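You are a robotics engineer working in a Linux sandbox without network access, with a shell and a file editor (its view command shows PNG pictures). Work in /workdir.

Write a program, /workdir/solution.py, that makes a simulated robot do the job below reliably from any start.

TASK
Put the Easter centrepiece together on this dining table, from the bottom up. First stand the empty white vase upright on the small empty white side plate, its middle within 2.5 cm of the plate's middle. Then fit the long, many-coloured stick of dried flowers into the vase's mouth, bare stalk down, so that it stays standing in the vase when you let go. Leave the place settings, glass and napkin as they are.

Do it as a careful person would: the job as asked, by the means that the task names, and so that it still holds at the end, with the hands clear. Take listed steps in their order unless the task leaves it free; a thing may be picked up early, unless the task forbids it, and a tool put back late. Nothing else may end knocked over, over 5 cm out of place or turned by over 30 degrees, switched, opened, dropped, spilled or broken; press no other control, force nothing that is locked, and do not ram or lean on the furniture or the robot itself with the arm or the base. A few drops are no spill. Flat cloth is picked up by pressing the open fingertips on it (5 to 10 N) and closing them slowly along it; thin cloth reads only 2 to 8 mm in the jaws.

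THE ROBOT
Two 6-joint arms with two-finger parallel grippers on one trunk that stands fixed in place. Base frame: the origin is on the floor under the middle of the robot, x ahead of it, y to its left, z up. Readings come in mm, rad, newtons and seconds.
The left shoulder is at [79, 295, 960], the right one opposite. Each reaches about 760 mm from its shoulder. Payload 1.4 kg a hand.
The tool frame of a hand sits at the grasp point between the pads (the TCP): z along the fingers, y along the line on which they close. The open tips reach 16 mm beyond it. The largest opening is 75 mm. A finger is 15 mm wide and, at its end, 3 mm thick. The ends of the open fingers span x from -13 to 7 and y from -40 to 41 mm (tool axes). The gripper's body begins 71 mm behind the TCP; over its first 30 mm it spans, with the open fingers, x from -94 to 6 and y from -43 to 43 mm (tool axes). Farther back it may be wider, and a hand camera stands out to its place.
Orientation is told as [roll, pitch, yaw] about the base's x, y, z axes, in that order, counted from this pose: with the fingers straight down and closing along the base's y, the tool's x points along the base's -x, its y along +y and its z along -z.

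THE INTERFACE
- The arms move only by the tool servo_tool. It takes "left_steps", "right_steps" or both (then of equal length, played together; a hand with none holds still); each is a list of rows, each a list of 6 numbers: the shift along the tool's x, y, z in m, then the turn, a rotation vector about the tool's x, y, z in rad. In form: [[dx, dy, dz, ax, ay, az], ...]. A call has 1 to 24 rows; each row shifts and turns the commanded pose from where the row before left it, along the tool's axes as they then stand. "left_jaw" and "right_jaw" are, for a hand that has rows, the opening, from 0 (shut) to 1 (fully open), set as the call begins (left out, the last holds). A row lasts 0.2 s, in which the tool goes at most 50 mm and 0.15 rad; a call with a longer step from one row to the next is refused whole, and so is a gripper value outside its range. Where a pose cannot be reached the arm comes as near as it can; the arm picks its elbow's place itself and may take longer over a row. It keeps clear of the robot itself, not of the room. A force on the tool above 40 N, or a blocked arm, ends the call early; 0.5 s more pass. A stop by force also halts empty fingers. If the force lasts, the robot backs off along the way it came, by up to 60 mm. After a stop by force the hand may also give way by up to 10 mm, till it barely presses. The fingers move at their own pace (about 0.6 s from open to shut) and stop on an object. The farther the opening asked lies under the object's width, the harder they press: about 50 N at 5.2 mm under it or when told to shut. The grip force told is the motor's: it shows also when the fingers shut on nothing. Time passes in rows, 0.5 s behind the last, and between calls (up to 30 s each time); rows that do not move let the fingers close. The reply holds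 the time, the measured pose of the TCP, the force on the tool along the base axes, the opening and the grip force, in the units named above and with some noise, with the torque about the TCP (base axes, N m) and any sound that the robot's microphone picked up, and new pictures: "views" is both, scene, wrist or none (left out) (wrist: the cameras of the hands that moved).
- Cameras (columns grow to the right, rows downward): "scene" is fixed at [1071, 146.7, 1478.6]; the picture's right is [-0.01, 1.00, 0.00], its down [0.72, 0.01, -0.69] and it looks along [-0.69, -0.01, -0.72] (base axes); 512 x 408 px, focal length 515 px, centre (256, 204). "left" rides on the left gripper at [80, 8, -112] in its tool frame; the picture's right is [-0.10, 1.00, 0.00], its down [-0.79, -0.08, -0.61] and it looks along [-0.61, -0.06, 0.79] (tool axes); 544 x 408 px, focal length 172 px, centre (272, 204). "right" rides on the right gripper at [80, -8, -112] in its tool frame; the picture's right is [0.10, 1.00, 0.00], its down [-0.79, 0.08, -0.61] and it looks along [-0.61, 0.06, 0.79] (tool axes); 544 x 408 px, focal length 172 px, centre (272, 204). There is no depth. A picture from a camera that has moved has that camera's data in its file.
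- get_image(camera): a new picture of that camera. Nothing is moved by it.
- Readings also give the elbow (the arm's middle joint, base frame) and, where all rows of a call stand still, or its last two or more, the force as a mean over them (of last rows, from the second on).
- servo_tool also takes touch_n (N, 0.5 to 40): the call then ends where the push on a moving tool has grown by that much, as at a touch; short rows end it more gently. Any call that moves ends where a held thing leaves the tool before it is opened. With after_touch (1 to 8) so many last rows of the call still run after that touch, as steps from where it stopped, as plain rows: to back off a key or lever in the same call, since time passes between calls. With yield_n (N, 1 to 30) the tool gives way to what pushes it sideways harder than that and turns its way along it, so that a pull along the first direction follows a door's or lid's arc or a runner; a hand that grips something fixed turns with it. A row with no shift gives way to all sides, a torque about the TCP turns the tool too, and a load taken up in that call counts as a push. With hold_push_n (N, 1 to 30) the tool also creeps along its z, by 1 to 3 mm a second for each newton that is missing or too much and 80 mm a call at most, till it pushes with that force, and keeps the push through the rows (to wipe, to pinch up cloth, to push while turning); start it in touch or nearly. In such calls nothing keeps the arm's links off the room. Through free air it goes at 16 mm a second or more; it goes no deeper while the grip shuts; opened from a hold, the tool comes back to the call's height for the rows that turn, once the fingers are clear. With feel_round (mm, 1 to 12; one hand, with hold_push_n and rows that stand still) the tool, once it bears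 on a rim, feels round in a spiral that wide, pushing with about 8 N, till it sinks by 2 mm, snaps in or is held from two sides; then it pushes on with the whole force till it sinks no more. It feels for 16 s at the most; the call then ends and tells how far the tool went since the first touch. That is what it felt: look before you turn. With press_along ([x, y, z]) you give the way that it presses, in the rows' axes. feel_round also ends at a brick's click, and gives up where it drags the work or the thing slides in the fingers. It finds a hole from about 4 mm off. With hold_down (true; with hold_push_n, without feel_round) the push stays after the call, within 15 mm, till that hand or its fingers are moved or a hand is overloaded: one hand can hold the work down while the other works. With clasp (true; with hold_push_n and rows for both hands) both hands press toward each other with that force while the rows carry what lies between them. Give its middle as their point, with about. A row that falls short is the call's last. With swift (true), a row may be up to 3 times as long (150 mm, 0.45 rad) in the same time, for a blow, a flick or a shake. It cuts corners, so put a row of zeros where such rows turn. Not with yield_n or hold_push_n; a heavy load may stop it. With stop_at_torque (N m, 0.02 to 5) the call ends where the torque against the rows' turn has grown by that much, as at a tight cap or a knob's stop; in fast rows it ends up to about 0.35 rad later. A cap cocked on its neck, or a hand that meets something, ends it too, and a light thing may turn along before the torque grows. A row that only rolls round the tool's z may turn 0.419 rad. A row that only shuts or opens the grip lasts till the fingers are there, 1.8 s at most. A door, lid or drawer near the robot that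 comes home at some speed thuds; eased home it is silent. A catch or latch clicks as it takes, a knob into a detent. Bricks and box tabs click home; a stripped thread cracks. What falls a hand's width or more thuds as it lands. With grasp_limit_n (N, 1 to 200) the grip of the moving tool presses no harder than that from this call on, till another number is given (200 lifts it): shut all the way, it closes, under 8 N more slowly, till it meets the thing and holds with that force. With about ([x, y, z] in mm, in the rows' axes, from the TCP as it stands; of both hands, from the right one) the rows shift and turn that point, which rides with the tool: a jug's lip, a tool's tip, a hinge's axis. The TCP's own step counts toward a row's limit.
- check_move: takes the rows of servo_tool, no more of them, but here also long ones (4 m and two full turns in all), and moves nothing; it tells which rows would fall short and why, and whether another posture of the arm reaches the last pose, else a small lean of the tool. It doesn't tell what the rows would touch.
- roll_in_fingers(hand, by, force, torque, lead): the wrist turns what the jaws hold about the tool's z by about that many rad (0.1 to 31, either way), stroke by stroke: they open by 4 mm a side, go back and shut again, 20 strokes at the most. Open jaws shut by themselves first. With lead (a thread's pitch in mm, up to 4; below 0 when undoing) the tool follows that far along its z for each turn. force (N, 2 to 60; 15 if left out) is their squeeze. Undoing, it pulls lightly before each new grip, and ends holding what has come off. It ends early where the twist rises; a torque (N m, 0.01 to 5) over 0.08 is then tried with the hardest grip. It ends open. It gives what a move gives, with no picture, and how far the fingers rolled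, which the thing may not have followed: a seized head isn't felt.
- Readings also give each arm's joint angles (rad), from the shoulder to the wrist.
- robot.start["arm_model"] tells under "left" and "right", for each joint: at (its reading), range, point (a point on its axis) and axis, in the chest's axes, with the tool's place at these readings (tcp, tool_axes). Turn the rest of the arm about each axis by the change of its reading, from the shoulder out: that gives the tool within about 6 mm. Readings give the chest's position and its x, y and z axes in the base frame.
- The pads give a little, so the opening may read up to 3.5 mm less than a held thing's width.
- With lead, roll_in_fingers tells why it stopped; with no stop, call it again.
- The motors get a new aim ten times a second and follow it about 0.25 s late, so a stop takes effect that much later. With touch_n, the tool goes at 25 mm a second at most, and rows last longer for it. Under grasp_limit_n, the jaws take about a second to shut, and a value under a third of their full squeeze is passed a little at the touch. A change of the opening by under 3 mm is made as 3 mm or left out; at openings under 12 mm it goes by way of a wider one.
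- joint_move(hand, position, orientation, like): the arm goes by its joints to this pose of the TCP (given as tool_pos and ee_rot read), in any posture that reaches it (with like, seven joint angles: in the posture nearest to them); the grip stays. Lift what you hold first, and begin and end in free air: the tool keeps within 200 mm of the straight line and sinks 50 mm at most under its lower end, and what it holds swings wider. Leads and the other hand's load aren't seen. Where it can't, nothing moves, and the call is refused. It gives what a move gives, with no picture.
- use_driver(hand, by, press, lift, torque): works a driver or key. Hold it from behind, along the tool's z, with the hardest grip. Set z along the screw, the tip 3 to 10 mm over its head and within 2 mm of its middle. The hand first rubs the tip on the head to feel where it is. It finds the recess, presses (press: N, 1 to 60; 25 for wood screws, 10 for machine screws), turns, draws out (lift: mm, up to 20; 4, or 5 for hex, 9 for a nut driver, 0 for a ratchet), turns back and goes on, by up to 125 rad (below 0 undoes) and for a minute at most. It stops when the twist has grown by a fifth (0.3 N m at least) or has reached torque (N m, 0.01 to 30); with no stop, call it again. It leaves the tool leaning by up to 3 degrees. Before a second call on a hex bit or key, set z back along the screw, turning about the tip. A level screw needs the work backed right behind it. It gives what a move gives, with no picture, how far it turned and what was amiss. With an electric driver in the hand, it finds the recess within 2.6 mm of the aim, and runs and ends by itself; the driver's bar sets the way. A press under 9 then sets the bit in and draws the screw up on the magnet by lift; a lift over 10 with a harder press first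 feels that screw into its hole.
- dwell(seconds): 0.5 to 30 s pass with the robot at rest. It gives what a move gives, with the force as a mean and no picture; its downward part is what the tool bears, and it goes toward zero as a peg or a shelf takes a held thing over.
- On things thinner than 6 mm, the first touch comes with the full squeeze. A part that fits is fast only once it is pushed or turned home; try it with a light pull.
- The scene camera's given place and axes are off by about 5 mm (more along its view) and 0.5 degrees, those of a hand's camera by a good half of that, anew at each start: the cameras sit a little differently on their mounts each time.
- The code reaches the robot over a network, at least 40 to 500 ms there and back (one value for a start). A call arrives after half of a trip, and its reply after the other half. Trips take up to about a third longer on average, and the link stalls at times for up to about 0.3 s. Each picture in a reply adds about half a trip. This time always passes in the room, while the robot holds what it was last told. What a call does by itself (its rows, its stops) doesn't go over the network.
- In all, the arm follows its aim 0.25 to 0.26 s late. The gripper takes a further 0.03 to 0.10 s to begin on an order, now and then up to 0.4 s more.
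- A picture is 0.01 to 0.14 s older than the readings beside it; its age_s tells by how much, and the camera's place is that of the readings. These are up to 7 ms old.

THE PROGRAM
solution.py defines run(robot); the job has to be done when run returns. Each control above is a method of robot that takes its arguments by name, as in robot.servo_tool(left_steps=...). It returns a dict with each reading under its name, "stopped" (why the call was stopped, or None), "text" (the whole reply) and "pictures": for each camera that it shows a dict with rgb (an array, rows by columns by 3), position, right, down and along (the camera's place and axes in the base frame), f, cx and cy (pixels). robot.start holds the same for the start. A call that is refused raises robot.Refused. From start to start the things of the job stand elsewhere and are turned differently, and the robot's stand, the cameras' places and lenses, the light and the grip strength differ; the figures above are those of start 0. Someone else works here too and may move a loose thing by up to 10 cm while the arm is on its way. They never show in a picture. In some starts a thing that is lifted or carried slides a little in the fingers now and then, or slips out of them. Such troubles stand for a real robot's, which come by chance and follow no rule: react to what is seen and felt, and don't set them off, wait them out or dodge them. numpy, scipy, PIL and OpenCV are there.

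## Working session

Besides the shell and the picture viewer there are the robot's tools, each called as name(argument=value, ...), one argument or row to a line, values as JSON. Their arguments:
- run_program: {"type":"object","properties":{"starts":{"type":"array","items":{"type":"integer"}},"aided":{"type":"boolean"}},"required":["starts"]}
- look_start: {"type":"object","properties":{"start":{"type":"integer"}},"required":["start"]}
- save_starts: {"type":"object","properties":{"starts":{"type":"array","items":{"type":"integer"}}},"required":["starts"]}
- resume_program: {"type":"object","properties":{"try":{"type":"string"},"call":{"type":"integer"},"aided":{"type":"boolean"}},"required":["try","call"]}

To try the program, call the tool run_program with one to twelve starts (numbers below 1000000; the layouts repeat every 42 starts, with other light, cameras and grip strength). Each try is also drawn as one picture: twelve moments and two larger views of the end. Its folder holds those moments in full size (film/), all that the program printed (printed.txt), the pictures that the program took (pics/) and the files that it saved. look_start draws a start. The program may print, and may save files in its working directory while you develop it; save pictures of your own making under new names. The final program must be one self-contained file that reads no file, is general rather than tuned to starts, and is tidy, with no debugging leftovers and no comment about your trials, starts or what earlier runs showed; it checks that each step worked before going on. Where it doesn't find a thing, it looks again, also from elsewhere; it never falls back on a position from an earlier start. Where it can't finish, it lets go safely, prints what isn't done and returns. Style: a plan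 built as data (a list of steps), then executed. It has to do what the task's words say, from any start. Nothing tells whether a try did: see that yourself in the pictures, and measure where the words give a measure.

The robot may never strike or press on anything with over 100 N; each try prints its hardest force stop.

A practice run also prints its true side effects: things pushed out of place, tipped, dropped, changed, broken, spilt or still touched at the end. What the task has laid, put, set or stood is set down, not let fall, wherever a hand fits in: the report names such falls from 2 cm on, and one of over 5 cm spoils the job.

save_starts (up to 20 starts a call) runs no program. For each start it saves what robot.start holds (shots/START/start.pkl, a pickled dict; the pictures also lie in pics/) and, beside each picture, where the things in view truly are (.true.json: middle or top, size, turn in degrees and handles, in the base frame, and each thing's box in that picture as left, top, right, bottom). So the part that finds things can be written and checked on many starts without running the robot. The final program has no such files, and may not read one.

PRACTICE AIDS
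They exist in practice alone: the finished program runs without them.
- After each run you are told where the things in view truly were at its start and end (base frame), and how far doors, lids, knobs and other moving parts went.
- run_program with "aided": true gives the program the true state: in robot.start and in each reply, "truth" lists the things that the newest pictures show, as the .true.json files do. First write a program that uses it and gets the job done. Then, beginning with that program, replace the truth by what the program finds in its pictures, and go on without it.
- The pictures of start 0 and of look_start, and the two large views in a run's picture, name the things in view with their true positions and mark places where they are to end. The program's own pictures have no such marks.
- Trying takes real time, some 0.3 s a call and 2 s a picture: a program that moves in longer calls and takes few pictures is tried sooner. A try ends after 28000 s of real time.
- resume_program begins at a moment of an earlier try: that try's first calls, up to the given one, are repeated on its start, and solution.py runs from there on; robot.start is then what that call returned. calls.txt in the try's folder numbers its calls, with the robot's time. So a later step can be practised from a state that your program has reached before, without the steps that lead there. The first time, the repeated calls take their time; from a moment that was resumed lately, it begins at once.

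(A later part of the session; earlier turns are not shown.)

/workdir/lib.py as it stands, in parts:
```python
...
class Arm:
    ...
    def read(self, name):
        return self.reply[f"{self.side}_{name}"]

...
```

```bash
cd /workdir && cat src/f_planning.py
```

```text
# ------------------------------------------------------------------ planning

ROOMY, TIGHT = 45.0, 12.0
FINGERTIP = 16.0
PLINTH_FRONT, PLINTH_TOP = 155.0, 880.0
MAST = [0, 0, 50, 0, 2000, 0]
# Balls that cover the hand, in the tool frame: x, y, z, radius. A finger's y counts from its pad.
FINGER_BALLS = np.array([[0, 2, 8, 8], [-8, 5, -14, 13], [-14, 10, -40, 20], [-65, 13, -55, 26]])
BODY_BALLS = np.array([[-12, -25, -75, 21], [-12, 25, -75, 21], [-75, -25, -75, 22], [-75, 25, -75, 22],
                       [-44, 0, -110, 30], [-44, 0, -150, 30], [-44, 0, -185, 32], [-95, 0, -170, 40],
                       [25, 0, -125, 8], [55, 0, -125, 8], [87, 0, -123, 18]])
# Balls on the upper arm, the forearm and the wrist: link, share of its length, radius.
LINK_BALLS = ((0, 0.4, 50), (0, 0.7, 50), (1, 0, 55), (1, 0.25, 55), (1, 0.5, 50), (1, 0.75, 45), (2, 0, 42), (2, 1, 38))
# Balls along a thing's axis: distance from its foot or tip, radius.
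AXIS_BALLS = {Vase: np.array([[50, 52], [85, 53], [110, 53]]),
              Stick: np.array([[s, 5 if s < 110 else STICK_RADIUS] for s in np.linspace(5, 345, 15)])}

HOVER, NEAR, WITHDRAW = 95.0, 40.0, 90.0
VASE_CARRY, PINCH_OPENING, PINCH_WIDTH, PINCH_SHORTFALL = 40.0, 52.0, 14.0, 27.0
STICK_LIFT, STICK_OPENING, TIP_CLEARANCE = 105.0, 48.0, 4.0
# The stick's way into the vase: its lean, its tip's offset towards the lean, its tip's height over the foot.
INSERTION = ((np.radians(12), -5, 160), (np.radians(18), -18, 70), (np.radians(27), -33, VASE_FLOOR + 2))


def with_radius(centres, radius):
    return np.concatenate([centres, np.broadcast_to(radius, centres.shape[:-1])[..., None]], -1)


def thing_balls(thing):
    (origin, axis), (places, radii) = thing, AXIS_BALLS[type(thing)].T
    return with_radius(origin[..., None, :] + places[:, None] * axis[..., None, :], radii)


def arm_balls(base, joints, opening):
    """The balls of the fingers, and those of the rest of the arm."""
    places, pose = skeleton(base, joints)
    fingers = np.vstack([(FINGER_BALLS + [0, opening / 2, 0, 0]) * [1, sign, 1, 1] for sign in (-1, 1)])
    links = np.stack([with_radius(places[k] + share * (places[k + 1] - places[k]), radius)
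                      for k, share, radius in LINK_BALLS], -2)
    fingers, body = (with_radius(in_base(pose, balls[:, :3]), balls[:, 3]) for balls in (fingers, BODY_BALLS))
    return fingers, np.concatenate([body, links], -2)


def columns_of(thing):
    """A thing as upright columns: x, y, radius, bottom, top, rounding."""
    if isinstance(thing, Vase):
        return [[*(thing.foot + VASE_HEIGHT * thing.axis)[:2], VASE_RADIUS, 0, thing.foot[2] + VASE_HEIGHT, 0]]
    if isinstance(thing, Stick):
        return ball_columns(thing_balls(thing))
    if isinstance(thing, Napkin):
        inward = heading(thing.heading)
        wings = [NAPKIN_WING[0] * inward + sign * NAPKIN_WING[1] * np.cross(UP, inward) for sign in (-1, 1)]
        return ([[*(thing.fold + t * wing)[:2], 4, 0, TABLE + (1 - t) * NAPKIN_HEIGHT, 0]
                 for wing in wings for t in np.linspace(0, 0.9, 6)]
                + [[*(thing.fold + GLASS_OFFSET * inward)[:2], GLASS_RADIUS, 0, TABLE + GLASS_HEIGHT, 0]])
    return [[*thing[:2], PLATE_RADIUS, 0, TABLE + PLATE_HEIGHT, 0]]


def ball_columns(balls):
    return [[x, y, 0, z, z, radius] for x, y, z, radius in balls]


class Room:
    """One arm among the things, the other arm and the robot's own stand. Gaps are in mm."""

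    def __init__(self, arm, other, things):
        self.arm = arm
        self.columns = np.array([MAST, *ball_columns(np.vstack(arm_balls(other.base, other.joints, 0)) + [0, 0, 0, 20]),
                                 *(column for thing in things for column in columns_of(thing))], np.float32)

    def gap(self, balls, floor):
        x, y, z, radius = np.moveaxis(balls.astype(np.float32), -1, 0)
        gap = np.minimum(z - floor, np.hypot(np.maximum(x - PLINTH_FRONT, 0), np.maximum(z - PLINTH_TOP, 0)))
        for cx, cy, size, bottom, top, rounding in self.columns:
            out, off = np.sqrt((x - cx) ** 2 + (y - cy) ** 2) - size, np.maximum(z - top, bottom - z)
            gap = np.minimum(gap, np.sqrt(np.maximum(out, 0) ** 2 + np.maximum(off, 0) ** 2)
                             + np.minimum(np.maximum(out, off), 0) - rounding)
        return (gap - radius).min(-1)

    def arm_gap(self, joints, opening, held=None, floors=(SETTINGS_TOP, SETTINGS_TOP)):
        """The least gap around the arm and what it holds; nearness to a joint's limit counts as a small gap."""
        gap = np.minimum(600 * self.arm.margin(joints), 3 * ROOMY)
        fingers, rest = arm_balls(self.arm.base, joints[gap > -ROOMY], opening)
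        gaps = [gap[gap > -ROOMY], self.gap(fingers, floors[0]), self.gap(rest, floors[1])]
        if held is not None:
            balls = thing_balls(held)
            centres = in_base(forward(self.arm.base, joints[gap > -ROOMY]), balls[:, :3])
            gaps.append(self.gap(with_radius(centres, balls[:, 3]), floors[0]))
        gap[gap > -ROOMY] = np.min(gaps, axis=0)
        return gap

    def pose_gap(self, poses, opening):
        """The least gap over several poses of a hand that may come down to the table."""
        return self.arm_gap(np.array([self.arm.solve(pose) for pose in poses]), opening, floors=(0, TABLE + 20)).min(0)


def raised(pose, height):
    return Pose(pose.position + height * UP, pose.rotation)


def hovering(pose, height):
    """Over a pose, and drawn back the more the fingers tilt."""
    return Pose(pose.position + height * (UP - 0.42 * pose.rotation[..., 2] * [1, 1, 0]), pose.rotation)


def approach_poses(pose):
    return [hovering(pose, HOVER), hovering(pose, NEAR), pose]


def withdrawn(pose):
    return Pose(pose.position - WITHDRAW * pose.rotation[..., 2], pose.rotation)


def pick(arrays, index):
    return type(arrays)(*(a[index] for a in arrays))


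def hand_pose(held, point, attitude):
    """The tool's pose that has a held thing's foot or tip at this point and its axis along the attitude's z."""
    origin, axis = held
    side = unit(np.array([0.0, 1.0, 0.0]) - axis * axis[..., 1:2])
    rotation = attitude @ np.stack([np.cross(side, axis), side, axis], -2)
    return Pose(point - apply(rotation, origin), rotation)


def clear_path(start, goal, spread, gaps):
    """The straight way between two sets of numbers, bent as little as keeps it clear."""
    t, spread = np.linspace(0, 1, 21)[:, None], np.tile(spread, 2)

    def paths(x):
        once, twice = np.split(x[:, None], 2, axis=-1)
        return start + t * (goal - start) + np.sin(np.pi * t) * once + np.sin(2 * np.pi * t) * twice

    def score(x, _):
        return -(np.maximum(ROOMY - gaps(paths(x)), 0) ** 2).mean(1) - 3 * ((x / spread) ** 2).sum(1)

    for scale, samples in ((1, 96), (2.5, 400)):
        path = paths(maximise(score, 0 * spread, scale * spread, rounds=9, samples=samples)[0][None])
        gap = gaps(path)[0]
        if gap.min() > min(2 * TIGHT, gap[0] - 3, gap[-1] - 3):
            return path[0, 1:]
    raise Setback("no clear way")


def plan_route(room, goal, opening, held=None):
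    path = clear_path(room.arm.joints, goal, np.array([0.15, 0.2, 0.25, 0.25, 0.25, 0.25]),
                      lambda joints: room.arm_gap(joints, opening, held))
    return path[::-1][::int(np.clip(1.4 / np.abs(path - path[-1]).max(), 1, 20))][::-1]


def plan_post(room, targets, scene, shunned):
    """Joint angles at which a hand's camera sees the targets and the arm hinders neither work nor the scene camera."""
    arm = room.arm
    sights = unit(scene - targets)

    def score(joints, _=None):
        pose = forward(arm.base, joints)
        eye = Eye(pose.position + pose.rotation @ arm.mount.position, arm.mount.axes @ pose.rotation.transpose(0, 2, 1))
        u, v = np.moveaxis(arm.lens.project(eye, targets[None]) / [arm.lens.width, arm.lens.height], -1, 0)
        seen = ramp(np.min([u, 1 - u, v, 0.43 - v], axis=0), -0.15, 0.04).mean(1)
        balls = np.concatenate(arm_balls(arm.base, joints, 0), -2)[..., None, :]
        offsets, radius = balls[..., :3] - targets, balls[..., 3]
        hindrance = [(length(offsets[..., :2]) - radius).min((1, 2)) - 230,
                     (np.sign(arm.base[1]) * balls[..., 1] - radius).min((1, 2)) - 220,
                     (length(offsets - sights * dot(offsets, sights)) - radius).min((1, 2)) - 50,
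                     2 * (room.arm_gap(joints, FULL_OPENING) - 90), eye.position[:, 2] - 1030,
                     *(length(eye.position - place) - 150 for place in shunned)]
        return (300 * seen - 0.15 * length(eye.position[:, None] - targets).mean(1) + np.minimum(hindrance, 0).sum(0)
                - 4 * length(joints - arm.joints))

    seeds = np.random.default_rng(0).uniform([-1.3, -1.2, 0.6, -1.3, -1.3, -1.5], [1.3, 0.8, 2.6, 1.3, 1.3, 1.5], (3000, 6))
    values = score(seeds)
    joints, best = max((maximise(score, seeds[k], np.full(6, 0.15), rounds=8, samples=120)
                        for k in np.argsort(-values)[:3]), key=lambda found: found[1])
    return joints if best > score(arm.joints[None])[0] + 15 else None


# The vase is pinched by its wall, at the side, with the fingers tilted as much as the reach needs.

def rim_pinches():
    """The vase in the tool's frame for each pinch, and how awkward that pinch is."""
    tilts = np.r_[degrees(27, 75, 3), np.radians([75, 75, 75])]
    depths = np.r_[np.interp(tilts[:-3], np.radians([30, 45, 58, 66, 75]), [27, 23, 17, 13, 8]), 5, 2, -1]
    side, k = grid([-1, 1], np.arange(len(tilts)))
    tilt, depth = tilts[k], depths[k]
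    ahead = (7 / np.cos(tilt) + depth * np.tan(tilt) - 13) / 2
    to_tool = FINGERS_DOWN @ turn(1, tilt)
    foot = apply(to_tool, -vector(ahead, side * (VASE_RADIUS - PINCH_WIDTH / 2), VASE_HEIGHT - depth))
    return Vase(foot, to_tool @ UP), 80 * (tilt - np.radians(42)) ** 2 + 5 * np.maximum(8 - depth, 0)


def best_yaws(room, held, foot):
    """For each hold of the vase: the best heading for the hand with the vase at this place, and its merit."""
    swivel = degrees(-90, 90, 7.5)
    yaws = bearing(foot - room.arm.base) + swivel
    pose = hand_pose(Vase(held.foot[:, None], held.axis[:, None]), foot, turn(2, yaws))
    gaps = room.pose_gap(approach_poses(pose), PINCH_OPENING)
    merits = np.where(gaps > TIGHT, np.minimum(gaps, ROOMY) - 8 * swivel ** 2, -np.inf)
    return yaws[merits.argmax(1)], merits.max(1)


def plan_pinch(room, vase, spot):
    """Merit, hold and the hand's heading for taking the vase to a spot, also if the arm falls a little short."""
    held, awkward = rim_pinches()
    leaving = best_yaws(room, held, spot.foot)[1]
    for shortfall in range(0, 50, 5):
        yaws, taking = best_yaws(room, held, vase.foot - shortfall * heading(bearing(vase.foot - room.arm.base)))
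        merits = taking + leaving - awkward - 5 * shortfall
        if np.isfinite(merits.max()):
            break
    return merits.max(), pick(held, merits.argmax()), yaws[merits.argmax()]


def pinch_pose(arm, held, vase, yaw):
    """At the end of its reach the hand stays a little short; the closing fingers then draw the vase into line."""
    for shortfall in np.linspace(0, PINCH_SHORTFALL, 10):
        pose = hand_pose(held, vase.foot - shortfall * heading(yaw), swing(UP, vase.axis) @ turn(2, yaw))
        if arm.margin(arm.solve(pose)) > 0.01:
            break
    return pose


def plan_carry(room, held, foot, yaw):
    """The way of the upright vase from where it hangs to this place and heading."""
    arm = room.arm
    start = np.r_[in_base(arm.pose, held.foot[None])[0], bearing(arm.pose.rotation[:, 1]) - np.pi / 2]
    start[3] = yaw + (start[3] - yaw + np.pi) % (2 * np.pi) - np.pi

    def joints(x):
        return arm.solve(hand_pose(held, x[..., :3], turn(2, x[..., 3])))

    def gaps(x):
        pose = forward(arm.base, joints(x))
        balls = thing_balls(Vase(x[..., :3], np.broadcast_to(UP, pose.position.shape)))
        return np.minimum(room.arm_gap(joints(x), 0), room.gap(balls, TABLE) + 15)

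    return joints(clear_path(start, np.r_[foot, yaw], np.array([20, 20, 8, 0.25]), gaps))


# The stick is taken across its flowers, from above, with the fingertips just over the table. The bare stalk would snap.

StickGrip = namedtuple("StickGrip", "held spin place")


def stick_grips(places):
    """Grips at these distances from the tip, with the hand either way round, leaning and rolled."""
    place, way, lean, roll = grid(places, [-1, 1], degrees(-20, 30, 10), degrees(-20, 20, 10))
    along = vector(way * np.cos(lean), 0, -np.sin(lean))
    corner = np.maximum(7 * way * np.sin(lean), -3 * way * np.sin(lean)) + (STICK_OPENING / 2 + 2) * np.abs(np.sin(roll))
    depth = FINGERTIP + (corner + TIP_CLEARANCE - STICK_RADIUS) / (np.cos(lean) * np.cos(roll))
    held = Stick(vector(0, 0, depth) - place[:, None] * along, along)
    return StickGrip(held, roll + np.pi * (way > 0), place), 15 * np.abs(roll) + 100 * roll ** 2 + 10 * np.abs(lean - 0.2)


def grip_at(grips, k):
    return StickGrip(pick(grips.held, k), grips.spin[k], grips.place[k])


def grip_pose(grip, stick):
    lean = np.arccos(stick.along[2])
    return hand_pose(grip.held, stick.tip, turn(2, bearing(stick.along)) @ turn(1, lean) @ turn(2, grip.spin))


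def insertion_poses(held, vase, azimuth, twist):
    return [hand_pose(held, vase.foot + offset * heading(azimuth) + height * UP,
                      turn(2, azimuth) @ turn(1, lean) @ turn(2, twist)) for lean, offset, height in INSERTION]


def insertion_gap(room, poses):
    return room.pose_gap([*poses, withdrawn(poses[-1])], FULL_OPENING)


def plan_insertion(room, held, vase, joints, middle):
    """Merit, the way that the stick will lean and the hand's twist about it.

    The pose is near the given joint angles, and the stick leans towards the table's middle, where it is safe to fall.
    """
    azimuth, twist = grid(degrees(0, 345, 15), degrees(0, 345, 15))
    poses = insertion_poses(held, vase, azimuth, twist)
    gaps = insertion_gap(room, poses)
    awkward = 6 * length(room.arm.solve(poses[0]) - joints) - 8 * np.cos(azimuth - bearing(middle - vase.foot))
    merits = np.where(gaps > TIGHT, np.minimum(gaps, ROOMY) - awkward, -np.inf)
    return merits.max(), azimuth[merits.argmax()], twist[merits.argmax()]


def plan_stick_pick(room, stick, vase, middle):
    """Merit and grip for lifting the stick, best at its point of balance, and standing it in the vase."""
    grips, awkward = stick_grips([182, 205, 228, 257, 289])
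    pose = grip_pose(grips, stick)
    gaps = room.pose_gap([*approach_poses(pose), hovering(pose, STICK_LIFT)], STICK_OPENING)
    awkward = awkward + 0.4 * np.abs(grips.place - STICK_BALANCE)
    merits = np.where(gaps > 1.5 * TIGHT, np.minimum(gaps, ROOMY) - awkward, -np.inf)
    best = -np.inf, None
    for rank, k in enumerate(np.argsort(-merits)[:min(24, np.isfinite(merits).sum())]):
        if rank >= 5 and np.isfinite(best[0]):
            break
        grip = grip_at(grips, k)
        lifted = room.arm.solve(hovering(grip_pose(grip, stick), STICK_LIFT))
        merit = merits[k] + plan_insertion(room, grip.held, vase, lifted, middle)[0]
        best = max(best, (merit, grip), key=lambda plan: plan[0])
    return best


def slid(stick, distance):
    return Stick(stick.tip - distance * stick.along, stick.along)


def plan_stick_lift(room, held, inward):
    """Poses that lift the stick and take it along itself towards the table's middle, as far as there is room."""
    pose = room.arm.goal
    along, poses = pose.rotation @ held.along, []
    for height in np.linspace(STICK_LIFT / 4, STICK_LIFT, 4):
        slides = np.linspace(0, np.clip(inward, -height, height), 12)[:, None]
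        places = pose.position + height * UP - slides * along
        joints = room.arm.solve(Pose(places, np.broadcast_to(pose.rotation, (len(places), 3, 3))))
        clear = np.minimum.accumulate(room.arm_gap(joints, 2 * STICK_RADIUS, floors=(0, TABLE + 20))) > 1.5 * TIGHT
        poses.append(Pose(places[clear][-1], pose.rotation) if clear.any() else hovering(pose, height))
    return poses


def free_run(room, views, stick, way):
    """How far the stick can slide towards its tip (1) or its head (-1)."""
    reach = np.arange(25.0, 300.0, 10.0)
    points = slid(stick, way * reach[:, None] - STICK_LENGTH * (way < 0)).tip
    free = bare_runner(views, points) & (room.gap(with_radius(points, TIGHT)[:, None], 0) > 0)
    return np.append(reach[~free], reach[-1])[0] - reach[0]


def plan_stick_drag(room, stick, distance):
    """Merit, grip and length of the best stroke that draws the stick along itself, at most by this distance."""
    grips, awkward = stick_grips([124, 140, 160, 196, 226, 257, 289])
    gaps, best = np.inf, (-np.inf, None, 0)
    for stroke in np.linspace(0, distance, 1 + int(abs(distance) / 15)):
        gaps = np.minimum(gaps, room.pose_gap(approach_poses(grip_pose(grips, slid(stick, stroke))), STICK_OPENING))
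        merits = np.where(gaps > TIGHT / 2, abs(stroke) + 2 * np.minimum(gaps, ROOMY) - awkward, -np.inf)
        if abs(stroke) > 25:
            best = max(best, (merits.max(), grip_at(grips, merits.argmax()), stroke), key=lambda plan: plan[0])
    return best
```

```bash
cd /workdir && cat src/g_job.py
```

```text
# ------------------------------------------------------------------- the job

WORK_CENTRE, WORK_REACH, MOVED_REACH = np.array([550.0, 80.0]), 420, 130
# How far the vase may be off the plate's middle and lean: what is aimed at, and what will do at a pinch.
WELL_PLACED, PLACED = (12.0, np.radians(4.5)), (19.0, np.radians(9))
ATTEMPTS, SEARCHES, PLACINGS, DRAGS = 16, 5, 3, 4

# How a thing is held: the jaws' force, the widths that they can read, and how far it can swivel and slide in them.
Hold = namedtuple("Hold", "force widths swivel slide")
HOLDS = {"vase": Hold(200, (2.5, 26), 0.4, 16), "stick": Hold(2.5, (12, 40), 1.2, 32)}
DEEP_PINCH = 7.5  # a pinch that spans the wall's curve reads at least this width
# N on the stick: for drawing it over the table, for lifting it, and more for each mm off its point of balance.
LIGHT_GRIP, FIRM_GRIP, LEVER_GRIP = 1.5, 3.2, 0.013


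class Job:
    """What is known of the table, and the steps that work on it."""

    def __init__(self, robot):
        self.robot, self.rig = robot, Rig()
        self.arms = {side: Arm(robot, side, self.rig) for side in BASES}
        self.things, self.seen, self.views, self.overviews = {}, set(), [], []
        self.calibrated, self.placings = {"scene"}, 0
        self.arm = self.holding = self.held = self.grip = self.pose_for = self.middle = None
        self.yaw = self.azimuth = self.twist = 0.0

    # Looking

    def take_pictures(self):
        reply = self.robot.servo_tool(left_steps=[STILL], right_steps=[STILL], views="both")
        for arm in self.arms.values():
            arm.reply = reply
            self.rig.doubt(arm.side, arm.read_joints())
        self.views = [View(camera, shot, self.arms[camera].read_joints() if camera in self.arms else None)
                      for camera, shot in reply["pictures"].items()]
        self.rig.place(self.views)

    def search_area(self, name):
        if name not in self.seen:
            return WORK_CENTRE, WORK_REACH
        return KINDS[name].numbers(self.things[name])[:2], MOVED_REACH

    def locate(self, views):
        """The things that are not in a hand and that one picture at least shows well."""
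        found = {"plate": locate_plate(views, *self.search_area("plate"))[0]}
        if self.holding != "vase":
            vase = locate_vase(views, *self.search_area("vase"))[0]
            on_plate = length(vase.foot - found["plate"]) < PLATE_RADIUS
            found["vase"] = locate_vase_on_plate(views, vase.foot)[0] if on_plate else vase
        if self.holding != "stick":
            sticks = [locate_lying_stick(views)] + ([locate_standing_stick(views, found["vase"])] if "vase" in found else [])
            found["stick"] = max(sticks, key=lambda stick: stick[1])[0]
        self.ratings = {name: np.round([KINDS[name].fit(view, view.eye, thing, 1)[0] for view in views], 2).tolist() for name, thing in found.items()}
        return {name: thing for name, thing in found.items()
                if any(KINDS[name].fit(view, view.eye, thing, 1)[0] > KINDS[name].least for view in views)}

    def look(self):
        """Updates the things and the calibration from new pictures."""
        self.take_pictures()
        seen = self.locate([view for view in self.views if view.camera in self.calibrated])
        marks = {name: thing for name, thing in seen.items() if name != "stick" or thing.along[2] == 0}
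        for view in self.views:
            if marks and view.camera in self.arms:
                self.rig.align(view, marks)
        sightings = [sight(view, name, thing) for view in self.views for name, thing in marks.items()]
        sightings = [s for s in sightings if s.rating > KINDS[s.name].least]
        if sightings:
            seen.update(self.rig.learn(sightings, marks))
            self.calibrated.update(s.view.camera for s in sightings)
        self.rig.place(self.views)
        self.things.update(seen)
        self.seen = set(seen)

    def room(self, arm, **changes):
        """The room around an arm, without what is held and with some things put elsewhere or left out."""
        other = next(other for other in self.arms.values() if other is not arm)
        things = {**self.things, **changes, self.holding: None}
        return Room(arm, other, [thing for thing in things.values() if thing is not None])

    def find_napkin(self):
        """The napkin stands in the hands' way; it is looked for until two looks together leave no doubt."""
        if "plate" in self.things and (len(self.overviews) < 6 or "napkin" not in self.things):
            self.overviews = self.overviews[-6:] + self.views
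            self.rig.place(self.overviews)
            napkin = locate_napkin(self.overviews, self.things["plate"], 300)
            if napkin:
                self.things["napkin"] = napkin

    def take_posts(self, shunned):
        """Takes both hands clear of the work, to where their cameras see it; tells whether one moved."""
        targets = np.vstack([np.atleast_2d(KINDS[name].marks(thing) if name in KINDS else thing.fold + 80 * UP)
                             for name, thing in self.things.items()] or [vector(*WORK_CENTRE, TABLE)])
        scene, moved = np.array(self.robot.start["pictures"]["scene"]["position"], float), False
        for arm in sorted(self.arms.values(), key=lambda arm: arm is not self.arm):
            room = self.room(arm)
            post = plan_post(room, targets, scene, shunned)
            if post is not None:
                arm.opening, moved = FULL_OPENING, True
                arm.follow(plan_route(room, post, FULL_OPENING))
        self.arm = None
        return moved

    def survey(self):
        """Finds all things with the hands clear of them, from other places if need be."""
        shunned = []
        self.look()
        self.find_napkin()
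        for _ in range(SEARCHES):
            if self.take_posts(shunned) or shunned:
                self.look()
                self.find_napkin()
            missing = sorted(set(KINDS) - self.seen | {"napkin"} - set(self.things))
            if not missing:
                self.middle = runner_middle(next(view for view in self.views if view.camera == "scene"), self.things["plate"])
                return
            shunned = shunned[-4:] + [view.eye.position[0] for view in self.views if view.camera in self.arms]
        raise DeadEnd("not in sight: " + ", ".join(missing))

    def spot(self):
        return Vase(self.things["plate"] + PLATE_WELL * UP, UP)

    def vase_is_on_plate(self):
        vase, fussy = self.things["vase"], self.placings < PLACINGS and not self.stick_is_in_vase()
        offset, lean = WELL_PLACED if fussy else PLACED
        middle = vase.foot + VASE_HEIGHT / 2 * vase.axis
        return length((middle - self.things["plate"])[:2]) < offset and vase.axis[2] > np.cos(lean)

    def stick_is_in_vase(self):
        return self.things["stick"].along[2] > 0.7

    # Moves that both things need

    def approach(self, name, opening):
        """Brings the open fingers close over a thing, looking twice on the way down; gives the pose for taking it."""
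        arm, planned = self.arm, self.pose_for(self.things[name])
        arm.opening = opening
        arm.follow(plan_route(self.room(arm), arm.solve(hovering(planned, HOVER)), opening))
        for height, pace in ((NEAR, STEADY), (0.8 * NEAR, SLOW)):
            self.look()
            pose = self.pose_for(self.things[name])
            if name not in self.seen or length(pose.position - planned.position) > 25:
                raise Setback(f"the {name} is no longer where it was")
            arm.move(hovering(pose, height), pace)
        return pose

    def straddle(self, name, pose):
        self.arm.move(pose, SLOW)
        self.arm.settle()
        if length(self.arm.miss()) > 9:
            raise Setback(f"the fingers did not get around the {name}")

    def close_on(self, name, force=None):
        hold = HOLDS[name]
        self.arm.set_jaws(0, force or hold.force)
        if not hold.widths[0] < self.arm.read("width") < hold.widths[1]:
            raise Setback(f"the fingers missed the {name}")
        self.holding, self.arm.trail = name, [self.arm.aim]

    def check_hold(self):
        """Looks at the room and at how the thing sits in the fingers; gives where it is."""
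        arm, name = self.arm, self.holding
        self.look()
        if arm.read("width") < HOLDS[name].widths[0]:
            raise Setback(f"the {name} has slipped out of the fingers")
        held, offset, rating = locate_held(self.views, arm.side, KINDS[name].fit, arm.pose, self.held, HOLDS[name])
        if rating < 0.6 * KINDS[name].least:
            raise Setback(f"it cannot be seen how the {name} sits in the fingers")
        self.held = held
        self.rig.shift(arm.side, offset)
        return carried(arm.pose, held)

    def release(self, opening):
        arm = self.arm
        self.things[self.holding], self.holding = carried(arm.pose, self.held), None
        if arm.weight:
            arm.bear(0, arm.load_point)
        arm.set_jaws(opening)

    def rise(self):
        """Lifts the open hand off what it has let go."""
        arm = self.arm
        for goal in approach_poses(arm.goal)[1::-1]:
            arm.move_towards(goal)

    def back_out(self):
        """After a setback: puts back what is held and lifts the hand clear."""
        arm, name = self.arm, self.holding
        self.seen, self.holding = set(), None
        if arm is None:
            return
        if name:
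            arm.set_jaws(0, HOLDS[name].force)
            if arm.read("width") > HOLDS[name].widths[0]:
                arm.follow([aim + arm.misreading for aim in arm.trail[::-1]], STEADY)
        arm.bear(0, arm.load_point)
        if arm.opening == 0:
            arm.set_jaws(PINCH_OPENING)
        if arm.pose.position[2] < TABLE + NAPKIN_HEIGHT + NEAR:
            self.rise()

    # The vase

    def reach_for_vase(self):
        (merit, self.held, self.yaw), self.arm = max(
            ((plan_pinch(self.room(arm, vase=None), self.things["vase"], self.spot()), arm) for arm in self.arms.values()),
            key=lambda plan: plan[0][0])
        if not np.isfinite(merit):
            raise Setback("no hand can take the vase to the plate")
        self.pose_for = lambda vase: pinch_pose(self.arm, self.held, vase, self.yaw)
        self.straddle("vase", self.approach("vase", PINCH_OPENING))

    def pinch_vase(self):
        arm = self.arm
        self.close_on("vase")
        for _ in range(2):
            if arm.read("width") < DEEP_PINCH:
                arm.set_jaws(PINCH_OPENING)
                self.rig.shift(arm.side, 5 * UP)
                arm.move(self.pose_for(self.things["vase"]), SLOW)
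                self.close_on("vase")

    def lift_vase(self):
        arm = self.arm
        arm.bear(VASE_WEIGHT, self.held.foot + 0.45 * VASE_HEIGHT * self.held.axis)
        arm.move(hovering(arm.goal, TABLE + VASE_CARRY - self.things["vase"].foot[2]), SLOW)
        self.check_hold()

    def carry_vase(self):
        arm = self.arm
        for _ in range(4):
            room, spot = self.room(arm), self.spot()
            (self.yaw,), (merit,) = best_yaws(room, Vase(self.held.foot[None], self.held.axis[None]), spot.foot)
            if not np.isfinite(merit):
                raise Setback("the vase cannot be stood on the plate in this hold")
            arm.follow(plan_carry(room, self.held, spot.foot + (VASE_CARRY - PLATE_WELL) * UP, self.yaw), STEADY)
            arm.settle()
            vase = self.check_hold()
            if "plate" in self.seen and length((vase.foot - self.spot().foot)[:2]) < 15 and vase.axis[2] > np.cos(0.1):
                return
        raise Setback("the vase did not get over the plate")

    def set_vase_down(self):
        arm, pose = self.arm, self.pose_for(self.spot())
        arm.move(raised(pose, 20), SLOW)
        arm.settle()
        arm.move(raised(pose, -3), SLOW)
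        self.release(PINCH_OPENING)
        self.placings += 1
        self.rise()

    # The stick

    def best_pick(self, stick):
        """Merit, grip and hand for taking the stick to the vase."""
        return max(((*plan_stick_pick(self.room(arm, stick=None), stick, self.things["vase"], self.middle), arm)
                    for arm in self.arms.values()), key=lambda plan: plan[0])

    def reach_for_stick(self):
        """The fingertips feel for the table, so that they can close just clear of it."""
        arm, self.held = self.arm, self.grip.held
        self.pose_for = lambda stick: grip_pose(self.grip, stick)
        pose = self.approach("stick", STICK_OPENING)
        arm.move(raised(pose, -2 * TIP_CLEARANCE), SLOW)
        early = arm.pose.position[2] - pose.position[2] + TIP_CLEARANCE
        if early > 11:
            raise Setback("the fingers did not get down to the table")
        self.rig.shift(arm.side, -early * UP)
        self.straddle("stick", pose)

    def firm_up_grip(self):
        """A higher force limit would crush the flowers, so the jaws close anew until they stop at a firm grip."""
        arm = self.arm
        for slack in np.linspace(5, 9, 6):
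            if arm.read("finger_force") > FIRM_GRIP + LEVER_GRIP * abs(self.grip.place - STICK_BALANCE):
                return
            arm.set_jaws(arm.read("width") + slack)
            self.close_on("stick")

    def way_inward(self):
        """How far the stick would have to slide towards its tip to lie over the middle of the runner."""
        stick = self.things["stick"]
        return (stick.tip + STICK_BALANCE * stick.along - self.middle) @ stick.along

    def best_drags(self):
        """Grip, stroke and hand for each pull that draws the stick along itself to a better place for lifting it."""
        stick, rooms = self.things["stick"], [self.room(arm, stick=None) for arm in self.arms.values()]

        def worth(slide):
            return self.best_pick(slid(stick, slide))[0] - 0.15 * abs(slide - self.way_inward())

        slides = [way * far for way in (1, -1) for far in np.arange(30, free_run(rooms[0], self.views, stick, way), 30)]
        goal, done, drags = max([0, *slides], key=worth), [0], []
        while len(drags) < DRAGS:
            merit, grip, stroke, arm = max(((*plan_stick_drag(room, slid(stick, done[-1]), goal - done[-1]), room.arm)
                                            for room in rooms), key=lambda plan: plan[0])
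            if not np.isfinite(merit):
                break
            drags.append((grip, stroke, arm))
            done.append(done[-1] + stroke)
        return drags[:np.argmax([worth(slide) - 12 * count for count, slide in enumerate(done)])]

    def draw_stick_inward(self):
        """Draws the stick away from the table's edge and from its neighbours, so that it can be taken in the middle."""
        for _ in range(DRAGS):
            drags = self.best_drags()
            if not drags:
                return
            self.grip, stroke, self.arm = drags[0]
            arm = self.arm
            self.reach_for_stick()
            self.close_on("stick", LIGHT_GRIP)
            drawn = self.pose_for(slid(self.things["stick"], stroke))
            for pose in (raised(arm.goal, 4), raised(drawn, 4), raised(drawn, 1)):
                arm.move(pose, SLOW)
            self.release(STICK_OPENING)
            self.rise()
            self.survey()

    def lift_stick(self):
        merit, self.grip, self.arm = self.best_pick(self.things["stick"])
        if not np.isfinite(merit):
            raise Setback("the stick lies where no hand can take it")
        self.reach_for_stick()
        self.close_on("stick")
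        self.firm_up_grip()
        for pose in plan_stick_lift(self.room(self.arm), self.held, self.way_inward()):
            self.arm.move_towards(pose)
        self.check_hold()

    def raise_stick_over_vase(self):
        arm = self.arm
        for _ in range(5):
            room, vase = self.room(arm), self.things["vase"]
            merit, self.azimuth, self.twist = plan_insertion(room, self.held, vase, arm.joints, self.middle)
            if not np.isfinite(merit) or not self.vase_is_on_plate():
                raise Setback("the stick cannot be stood in the vase")
            arm.follow(plan_route(room, arm.solve(self.insertion()[0]), 0, self.held), STEADY)
            self.check_hold()
            poses = self.insertion()
            if ("vase" in self.seen and length(poses[0].position - arm.pose.position) < 25
                    and insertion_gap(self.room(arm), poses) > TIGHT / 2):
                return
        raise Setback("the stick did not get over the vase")

    def insertion(self):
        return insertion_poses(self.held, self.things["vase"], self.azimuth, self.twist)

    def stand_stick_in_vase(self):
        arm, (over, inside, leaning) = self.arm, self.insertion()
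        arm.move(over, SLOW)
        arm.move(inside, SLOW)
        tip = self.check_hold().tip - self.things["vase"].foot
        if length(tip[:2]) > VASE_BORE or tip[2] > VASE_HEIGHT:
            raise Setback("the stalk did not go into the vase")
        arm.move(self.insertion()[-1], SLOW)
        self.release(FULL_OPENING)
        arm.move_towards(withdrawn(arm.goal))


Goal = namedtuple("Goal", "wording reached steps")
PLAN = [
    Goal("stand the vase on the side plate", Job.vase_is_on_plate,
         [Job.reach_for_vase, Job.pinch_vase, Job.lift_vase, Job.carry_vase, Job.set_vase_down]),
    Goal("stand the flower stick in the vase", Job.stick_is_in_vase,
         [Job.draw_stick_inward, Job.lift_stick, Job.raise_stick_over_vase, Job.stand_stick_in_vase]),
]


def run(robot):
    job, pending, upset = Job(robot), PLAN, False
    for attempt in range(ATTEMPTS + 1):
        try:
            if upset:
                job.back_out()
            upset = False
            job.survey()
            pending = [goal for goal in PLAN if not goal.reached(job)]
            if not pending or attempt == ATTEMPTS:
                break
            for step in pending[0].steps:
                step(job)
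        except (Setback, robot.Refused) as setback:
            print("Setback:", setback)
            upset = True
        except DeadEnd as dead_end:
            print("Giving up:", dead_end)
            break
    for goal in pending:
        print("Not done:", goal.wording)
```

```bash
cd /workdir && cat > final.py <<'EOF'
import re,glob
parts=[open(f).read().strip('\n') for f in sorted(glob.glob('/workdir/src/[a-z]_*.py'))]
s='\n\n\n'.join(parts)+'\n'
s=''.join(l for l in s.splitlines(True) if not re.match(r'\s*(self\.ratings|self\.last|locate_napkin\.last|locate_held\.last) = ',l))
open('/workdir/solution.py','w').write(s)
print(len(s.splitlines()),'lines; longest',max(map(len,s.splitlines())))
EOF
python3 final.py && python3 -c "import solution" && grep -n "\.last\b\|ratings =" solution.py; python3 -m pyflakes solution.py 2>&1 | head
```

```text
1535 lines; longest 126
python3.13: No module named pyflakes
```

run_program(
  starts=[100,101,102,103],
)

```text
start 100: the program ran to its end; ended at 310 s after 110 calls; force stops 0; side effects: none; picture: runs/024_start100/film.png
truly, at the start (base frame, mm): vase middle [695.0, 237.0, 820.0], turned 151.0 degrees; side plate middle [488.0, -64.0, 768.0], turned 135.0 degrees; dried flower palm middle [429.0, 12.0, 775.0], turned -135.0 degrees; folded daffodil napkin middle [374.0, 45.0, 837.0], turned -133.0 degrees; tall glass middle [352.0, 76.0, 828.0], turned 135.0 degrees; sausage slice middle [386.0, 353.0, 773.0], turned 135.0 degrees; soup plate middle [382.0, 322.0, 784.0], turned 126.0 degrees; glass charger plate middle [382.0, 325.0, 770.0], turned -154.0 degrees; boiled egg half middle [395.0, 309.0, 777.0], turned 39.0 degrees; fork middle [490.0, 498.0, 766.0], turned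 -48.0 degrees; soup spoon middle [206.0, 223.0, 766.0], turned -42.0 degrees; fork middle [682.0, -262.0, 766.0], turned 137.0 degrees
truly, at the end (base frame, mm): vase middle [490.0, -67.0, 824.0], turned 144.0 degrees; side plate middle [488.0, -64.0, 768.0], turned 135.0 degrees; dried flower palm middle [520.0, -23.0, 926.0], turned 56.0 degrees; vase top [490.0, -67.0, 770.0], turned 144.0 degrees; boiled egg half middle [395.0, 309.0, 777.0], turned 39.0 degrees; soup plate middle [382.0, 322.0, 784.0], turned 126.0 degrees; glass charger plate middle [382.0, 325.0, 770.0], turned -154.0 degrees; sausage slice middle [386.0, 353.0, 773.0], turned 135.0 degrees; tall glass middle [352.0, 76.0, 828.0], turned 135.0 degrees; folded daffodil napkin middle [374.0, 46.0, 837.0], turned -133.0 degrees; fork middle [490.0, 498.0, 766.0], turned -48.0 degrees; soup spoon middle [206.0, 223.0, 766.0], turned -42.0 degrees; fork middle [682.0, -262.0, 766.0], turned 137.0 degrees; tall glass middle [789.0, 504.0, 828.0], turned 135.0 degrees; folded daffodil napkin middle [817.0, 485.0, 837.0], turned -140.0 degrees

start 101: the program ran to its end; ended at 488 s after 196 calls; force stops 0; side effects: easter palm broken; picture: runs/024_start101/film.png
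truly, at the start (base frame, mm): vase middle [633.0, 170.0, 820.0], turned 55.0 degrees; side plate middle [488.0, -64.0, 768.0], turned 135.0 degrees; dried flower palm middle [429.0, 12.0, 775.0], turned -135.0 degrees; tall glass middle [352.0, 76.0, 828.0], turned 135.0 degrees; soup spoon middle [206.0, 223.0, 766.0], turned -42.0 degrees; folded daffodil napkin middle [374.0, 45.0, 837.0], turned -133.0 degrees; boiled egg half middle [395.0, 309.0, 777.0], turned 39.0 degrees; soup plate middle [382.0, 322.0, 784.0], turned 126.0 degrees; glass charger plate middle [382.0, 325.0, 770.0], turned -154.0 degrees; sausage slice middle [386.0, 353.0, 773.0], turned 135.0 degrees; fork middle [490.0, 498.0, 766.0], turned -48.0 degrees
truly, at the end (base frame, mm): vase middle [489.0, -64.0, 824.0], turned 47.0 degrees; side plate middle [488.0, -64.0, 768.0], turned 135.0 degrees; dried flower palm middle [523.0, -21.0, 925.0], turned 51.0 degrees; vase top [489.0, -64.0, 770.0], turned 47.0 degrees; boiled egg half middle [395.0, 309.0, 777.0], turned 39.0 degrees; soup plate middle [382.0, 322.0, 784.0], turned 126.0 degrees; glass charger plate middle [382.0, 325.0, 770.0], turned -154.0 degrees; sausage slice middle [386.0, 353.0, 773.0], turned 135.0 degrees; tall glass middle [352.0, 76.0, 828.0], turned 135.0 degrees; soup spoon middle [206.0, 223.0, 766.0], turned -42.0 degrees; folded daffodil napkin middle [374.0, 45.0, 837.0], turned -133.0 degrees; fork middle [490.0, 498.0, 766.0], turned -48.0 degrees; fork middle [682.0, -262.0, 766.0], turned 137.0 degrees
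Setback: the stick cannot be stood in the vase
Setback: stopped in row 2 (left hand): the held thing left the tool; the commanded pose is now the measured one
Setback: stopped in row 3 (left hand): the held thing left the tool; the commanded pose is now the measured one

start 102: the program ran to its end; ended at 250 s after 101 calls; force stops 0; side effects: none; picture: runs/024_start102/film.png
truly, at the start (base frame, mm): vase middle [626.0, 211.0, 820.0], turned -49.0 degrees; side plate middle [453.0, -28.0, 768.0], turned 135.0 degrees; dried flower palm middle [394.0, 47.0, 775.0], turned -135.0 degrees; tall glass middle [317.0, 111.0, 828.0], turned 135.0 degrees; folded daffodil napkin middle [338.0, 80.0, 837.0], turned -133.0 degrees; boiled egg half middle [360.0, 344.0, 777.0], turned 39.0 degrees; soup plate middle [346.0, 357.0, 784.0], turned 126.0 degrees; soup spoon middle [171.0, 258.0, 766.0], turned -42.0 degrees; glass charger plate middle [346.0, 361.0, 770.0], turned -154.0 degrees; sausage slice middle [351.0, 388.0, 773.0], turned 135.0 degrees; fork middle [455.0, 534.0, 766.0], turned -48.0 degrees; fork middle [647.0, -226.0, 766.0], turned 137.0 degrees
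truly, at the end (base frame, mm): vase middle [455.0, -31.0, 824.0], turned -64.0 degrees; side plate middle [453.0, -28.0, 768.0], turned 135.0 degrees; dried flower palm middle [492.0, 7.0, 928.0], turned 45.0 degrees; vase top [455.0, -31.0, 770.0], turned -64.0 degrees; boiled egg half middle [360.0, 344.0, 777.0], turned 39.0 degrees; soup plate middle [346.0, 357.0, 784.0], turned 126.0 degrees; glass charger plate middle [346.0, 361.0, 770.0], turned -154.0 degrees; sausage slice middle [351.0, 388.0, 773.0], turned 135.0 degrees; tall glass middle [317.0, 111.0, 828.0], turned 135.0 degrees; folded daffodil napkin middle [338.0, 81.0, 837.0], turned -133.0 degrees; soup spoon middle [171.0, 258.0, 766.0], turned -42.0 degrees; fork middle [455.0, 534.0, 766.0], turned -48.0 degrees; fork middle [647.0, -226.0, 766.0], turned 137.0 degrees

start 103: the program ran to its end; ended at 278 s after 96 calls; force stops 0; side effects: none; picture: runs/024_start103/film.png
truly, at the start (base frame, mm): vase middle [641.0, 248.0, 820.0], turned -123.0 degrees; side plate middle [488.0, 7.0, 768.0], turned 135.0 degrees; dried flower palm middle [429.0, 82.0, 775.0], turned -135.0 degrees; tall glass middle [352.0, 146.0, 828.0], turned 135.0 degrees; folded daffodil napkin middle [374.0, 115.0, 837.0], turned -133.0 degrees; soup spoon middle [206.0, 294.0, 766.0], turned -42.0 degrees; boiled egg half middle [395.0, 380.0, 777.0], turned 39.0 degrees; soup plate middle [382.0, 393.0, 784.0], turned 126.0 degrees; glass charger plate middle [382.0, 396.0, 770.0], turned -154.0 degrees; sausage slice middle [386.0, 424.0, 773.0], turned 135.0 degrees; fork middle [490.0, 569.0, 766.0], turned -48.0 degrees
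truly, at the end (base frame, mm): vase middle [490.0, 4.0, 824.0], turned -134.0 degrees; side plate middle [488.0, 7.0, 768.0], turned 135.0 degrees; dried flower palm middle [530.0, 40.0, 926.0], turned 43.0 degrees; vase top [490.0, 4.0, 770.0], turned -134.0 degrees; boiled egg half middle [395.0, 380.0, 777.0], turned 39.0 degrees; soup plate middle [382.0, 393.0, 784.0], turned 126.0 degrees; glass charger plate middle [382.0, 396.0, 770.0], turned -154.0 degrees; sausage slice middle [386.0, 424.0, 773.0], turned 135.0 degrees; tall glass middle [352.0, 146.0, 828.0], turned 135.0 degrees; soup spoon middle [206.0, 294.0, 766.0], turned -42.0 degrees; folded daffodil napkin middle [373.0, 116.0, 837.0], turned -133.0 degrees; fork middle [490.0, 569.0, 766.0], turned -48.0 degrees; fork middle [682.0, -191.0, 766.0], turned 137.0 degrees
Setback: the vase is no longer where it was
```

View /workdir/runs/024_start101/film.png

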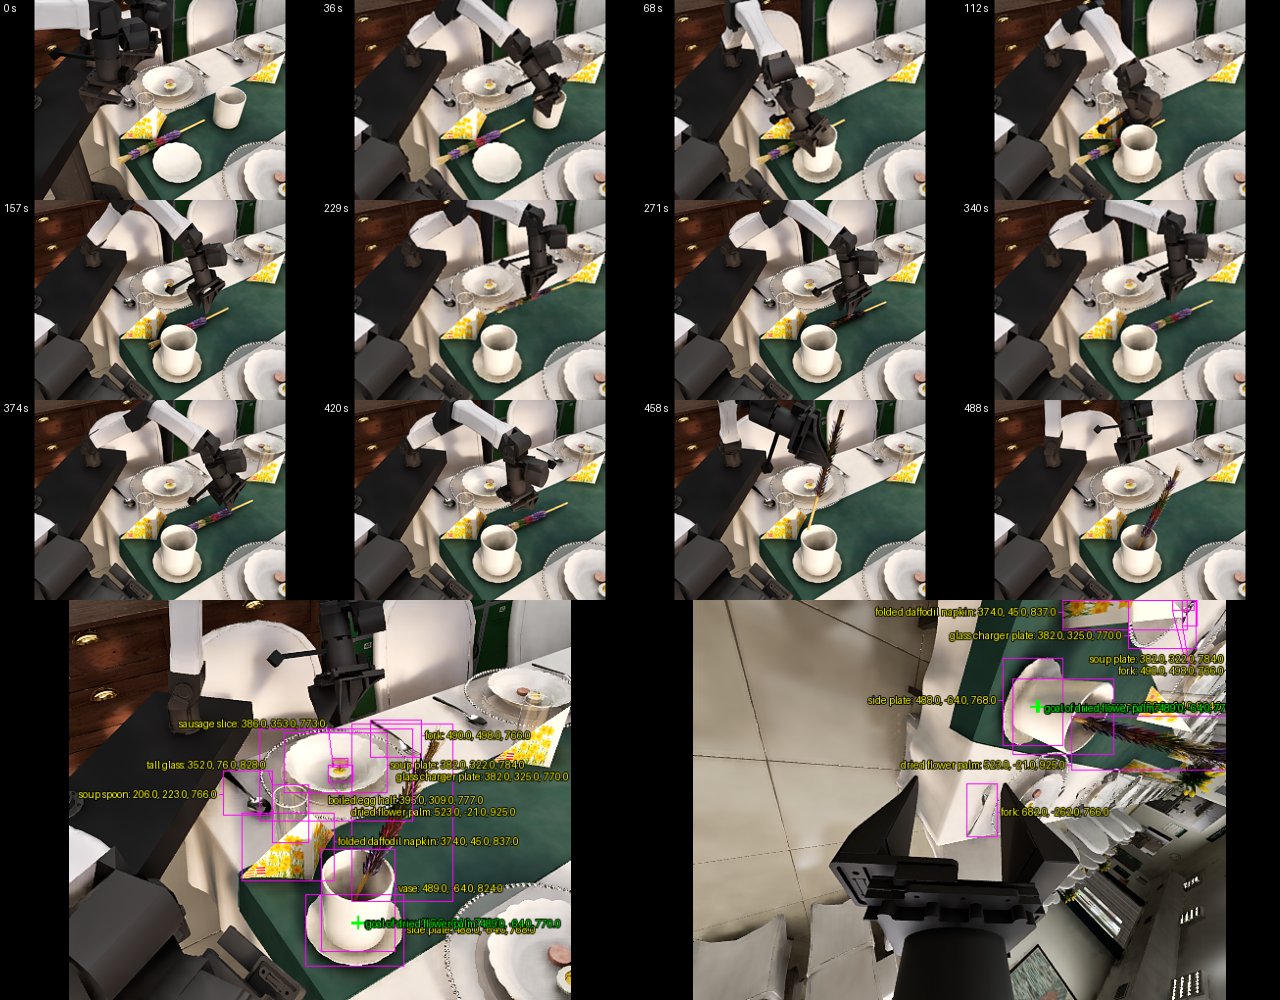

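```bash
cd /workdir && ls runs/024_start101 runs/024_start101/pics | head -30; cat runs/024_start101/printed.txt; cut -c1-260 runs/024_start101/calls.txt | sed -n 1,12p; cat sm.sh
```

```text
runs/024_start101:
calls.txt
film
film.png
pics
printed.txt
solution.py

runs/024_start101/pics:
000_left.json
000_left.png
000_right.json
000_right.png
000_scene.json
000_scene.png
001_left.json
001_left.png
001_right.json
001_right.png
001_scene.json
001_scene.png
006_left.json
006_left.png
006_right.json
006_right.png
006_scene.json
006_scene.png
009_left.json
009_left.png
009_right.json
Setback: the stick cannot be stood in the vase
Setback: stopped in row 2 (left hand): the held thing left the tool; the commanded pose is now the measured one
Setback: stopped in row 3 (left hand): the held thing left the tool; the commanded pose is now the measured one
1 1.2 s servo_tool
2 9.1 s servo_tool
3 14.3 s servo_tool
4 15.2 s servo_tool
5 24.2 s servo_tool
6 25.1 s servo_tool
7 29.5 s servo_tool
8 30.5 s servo_tool
9 34.0 s servo_tool
10 35.7 s servo_tool
11 38.1 s servo_tool
12 39.0 s servo_tool
#!/bin/sh
# short view of a run's log
for r in "$@"; do echo "=== $r"; grep -v "^       \[" runs/$r/dev.txt | sed -e 's/ look [0-9.]*s/ L/' -e 's/ [0-9.]*s left/ l/' -e 's/ [0-9.]*s right/ R/' -e 's/, /,/g' | cut -c1-230; done
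```

```bash
cd /workdir && cp solution.py good_v1.py && cp dev.py solution.py && cat t30.py t33.py
```

```text
import pickle,sys,glob
for f in sorted(glob.glob('runs/01[1-9]*/log.pkl')+glob.glob('runs/0[2-9]*/log.pkl')):
    try: L=pickle.load(open(f,'rb'))
    except Exception as e: print(f,e);continue
    lim={};o=[];on=None
    for e in L:
        n,k,r=e[:3]
        for s in('left','right'):
            if s+'_steps' in k and 'grasp_limit_n' in k:
                if k['grasp_limit_n']<50 and k.get(s+'_jaw')==0: on=s;o.append(f"\n  lim{k['grasp_limit_n']} {s[0]}:")
                elif on==s: on=None
        if on: o.append(f"{r[on+'_width']}/{r[on+'_finger_force']}")
    print(f,*o)
import pickle,sys,numpy as np
run,a,b=sys.argv[1],int(sys.argv[2]),int(sys.argv[3])
for n,k,r in pickle.load(open(f'runs/{run}/log.pkl','rb')):
    if a<=n<=b:
        s='left' if 'left_steps' in k else 'right'
        rows=np.array(k[s+'_steps']);t=[x for x in r.get('truth',[]) if 'palm' in x['name']]
        print(n,r['clock'],s[0],len(rows),np.round(rows[:,:3].sum(0)*1000).astype(int),'jaw %.0f'%(75*k.get(s+'_jaw',-1)),k.get('grasp_limit_n',''),r[s+'_tool_pos'],r[s+'_width'],r[s+'_finger_force'],r[s+'_contact_force'],(r['stopped'] or '')[:50],t and (t[0]['centre'],t[0]['yaw'],t[0]['foot_top_z']),[l for l in r['text'].split('\n') if 'sound' in l or 'hear' in l or 'thud' in l])
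```

run_program(
  starts=[101],
  aided=true,
)

```text
start 101: the program ran to its end; ended at 261 s after 98 calls; force stops 0; side effects: easter palm broken; picture: runs/025_start101/film.png
truly, at the start (base frame, mm): vase middle [633.0, 170.0, 820.0], turned 55.0 degrees; side plate middle [488.0, -64.0, 768.0], turned 135.0 degrees; dried flower palm middle [429.0, 12.0, 775.0], turned -135.0 degrees; tall glass middle [352.0, 76.0, 828.0], turned 135.0 degrees; soup spoon middle [206.0, 223.0, 766.0], turned -42.0 degrees; folded daffodil napkin middle [374.0, 45.0, 837.0], turned -133.0 degrees; boiled egg half middle [395.0, 309.0, 777.0], turned 39.0 degrees; soup plate middle [382.0, 322.0, 784.0], turned 126.0 degrees; glass charger plate middle [382.0, 325.0, 770.0], turned -154.0 degrees; sausage slice middle [386.0, 353.0, 773.0], turned 135.0 degrees; fork middle [490.0, 498.0, 766.0], turned -48.0 degrees
truly, at the end (base frame, mm): vase middle [490.0, -66.0, 824.0], turned 39.0 degrees; side plate middle [488.0, -64.0, 768.0], turned 135.0 degrees; dried flower palm middle [527.0, -24.0, 924.0], turned 45.0 degrees; vase top [490.0, -66.0, 770.0], turned 39.0 degrees; boiled egg half middle [395.0, 309.0, 777.0], turned 39.0 degrees; soup plate middle [382.0, 322.0, 784.0], turned 126.0 degrees; glass charger plate middle [382.0, 325.0, 770.0], turned -154.0 degrees; sausage slice middle [386.0, 353.0, 773.0], turned 135.0 degrees; tall glass middle [352.0, 76.0, 828.0], turned 135.0 degrees; folded daffodil napkin middle [373.0, 45.0, 837.0], turned -133.0 degrees; soup spoon middle [206.0, 223.0, 766.0], turned -42.0 degrees; fork middle [490.0, 498.0, 766.0], turned -48.0 degrees; fork middle [682.0, -262.0, 766.0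], turned 137.0 degrees; tall glass middle [789.0, 504.0, 828.0], turned 135.0 degrees
```

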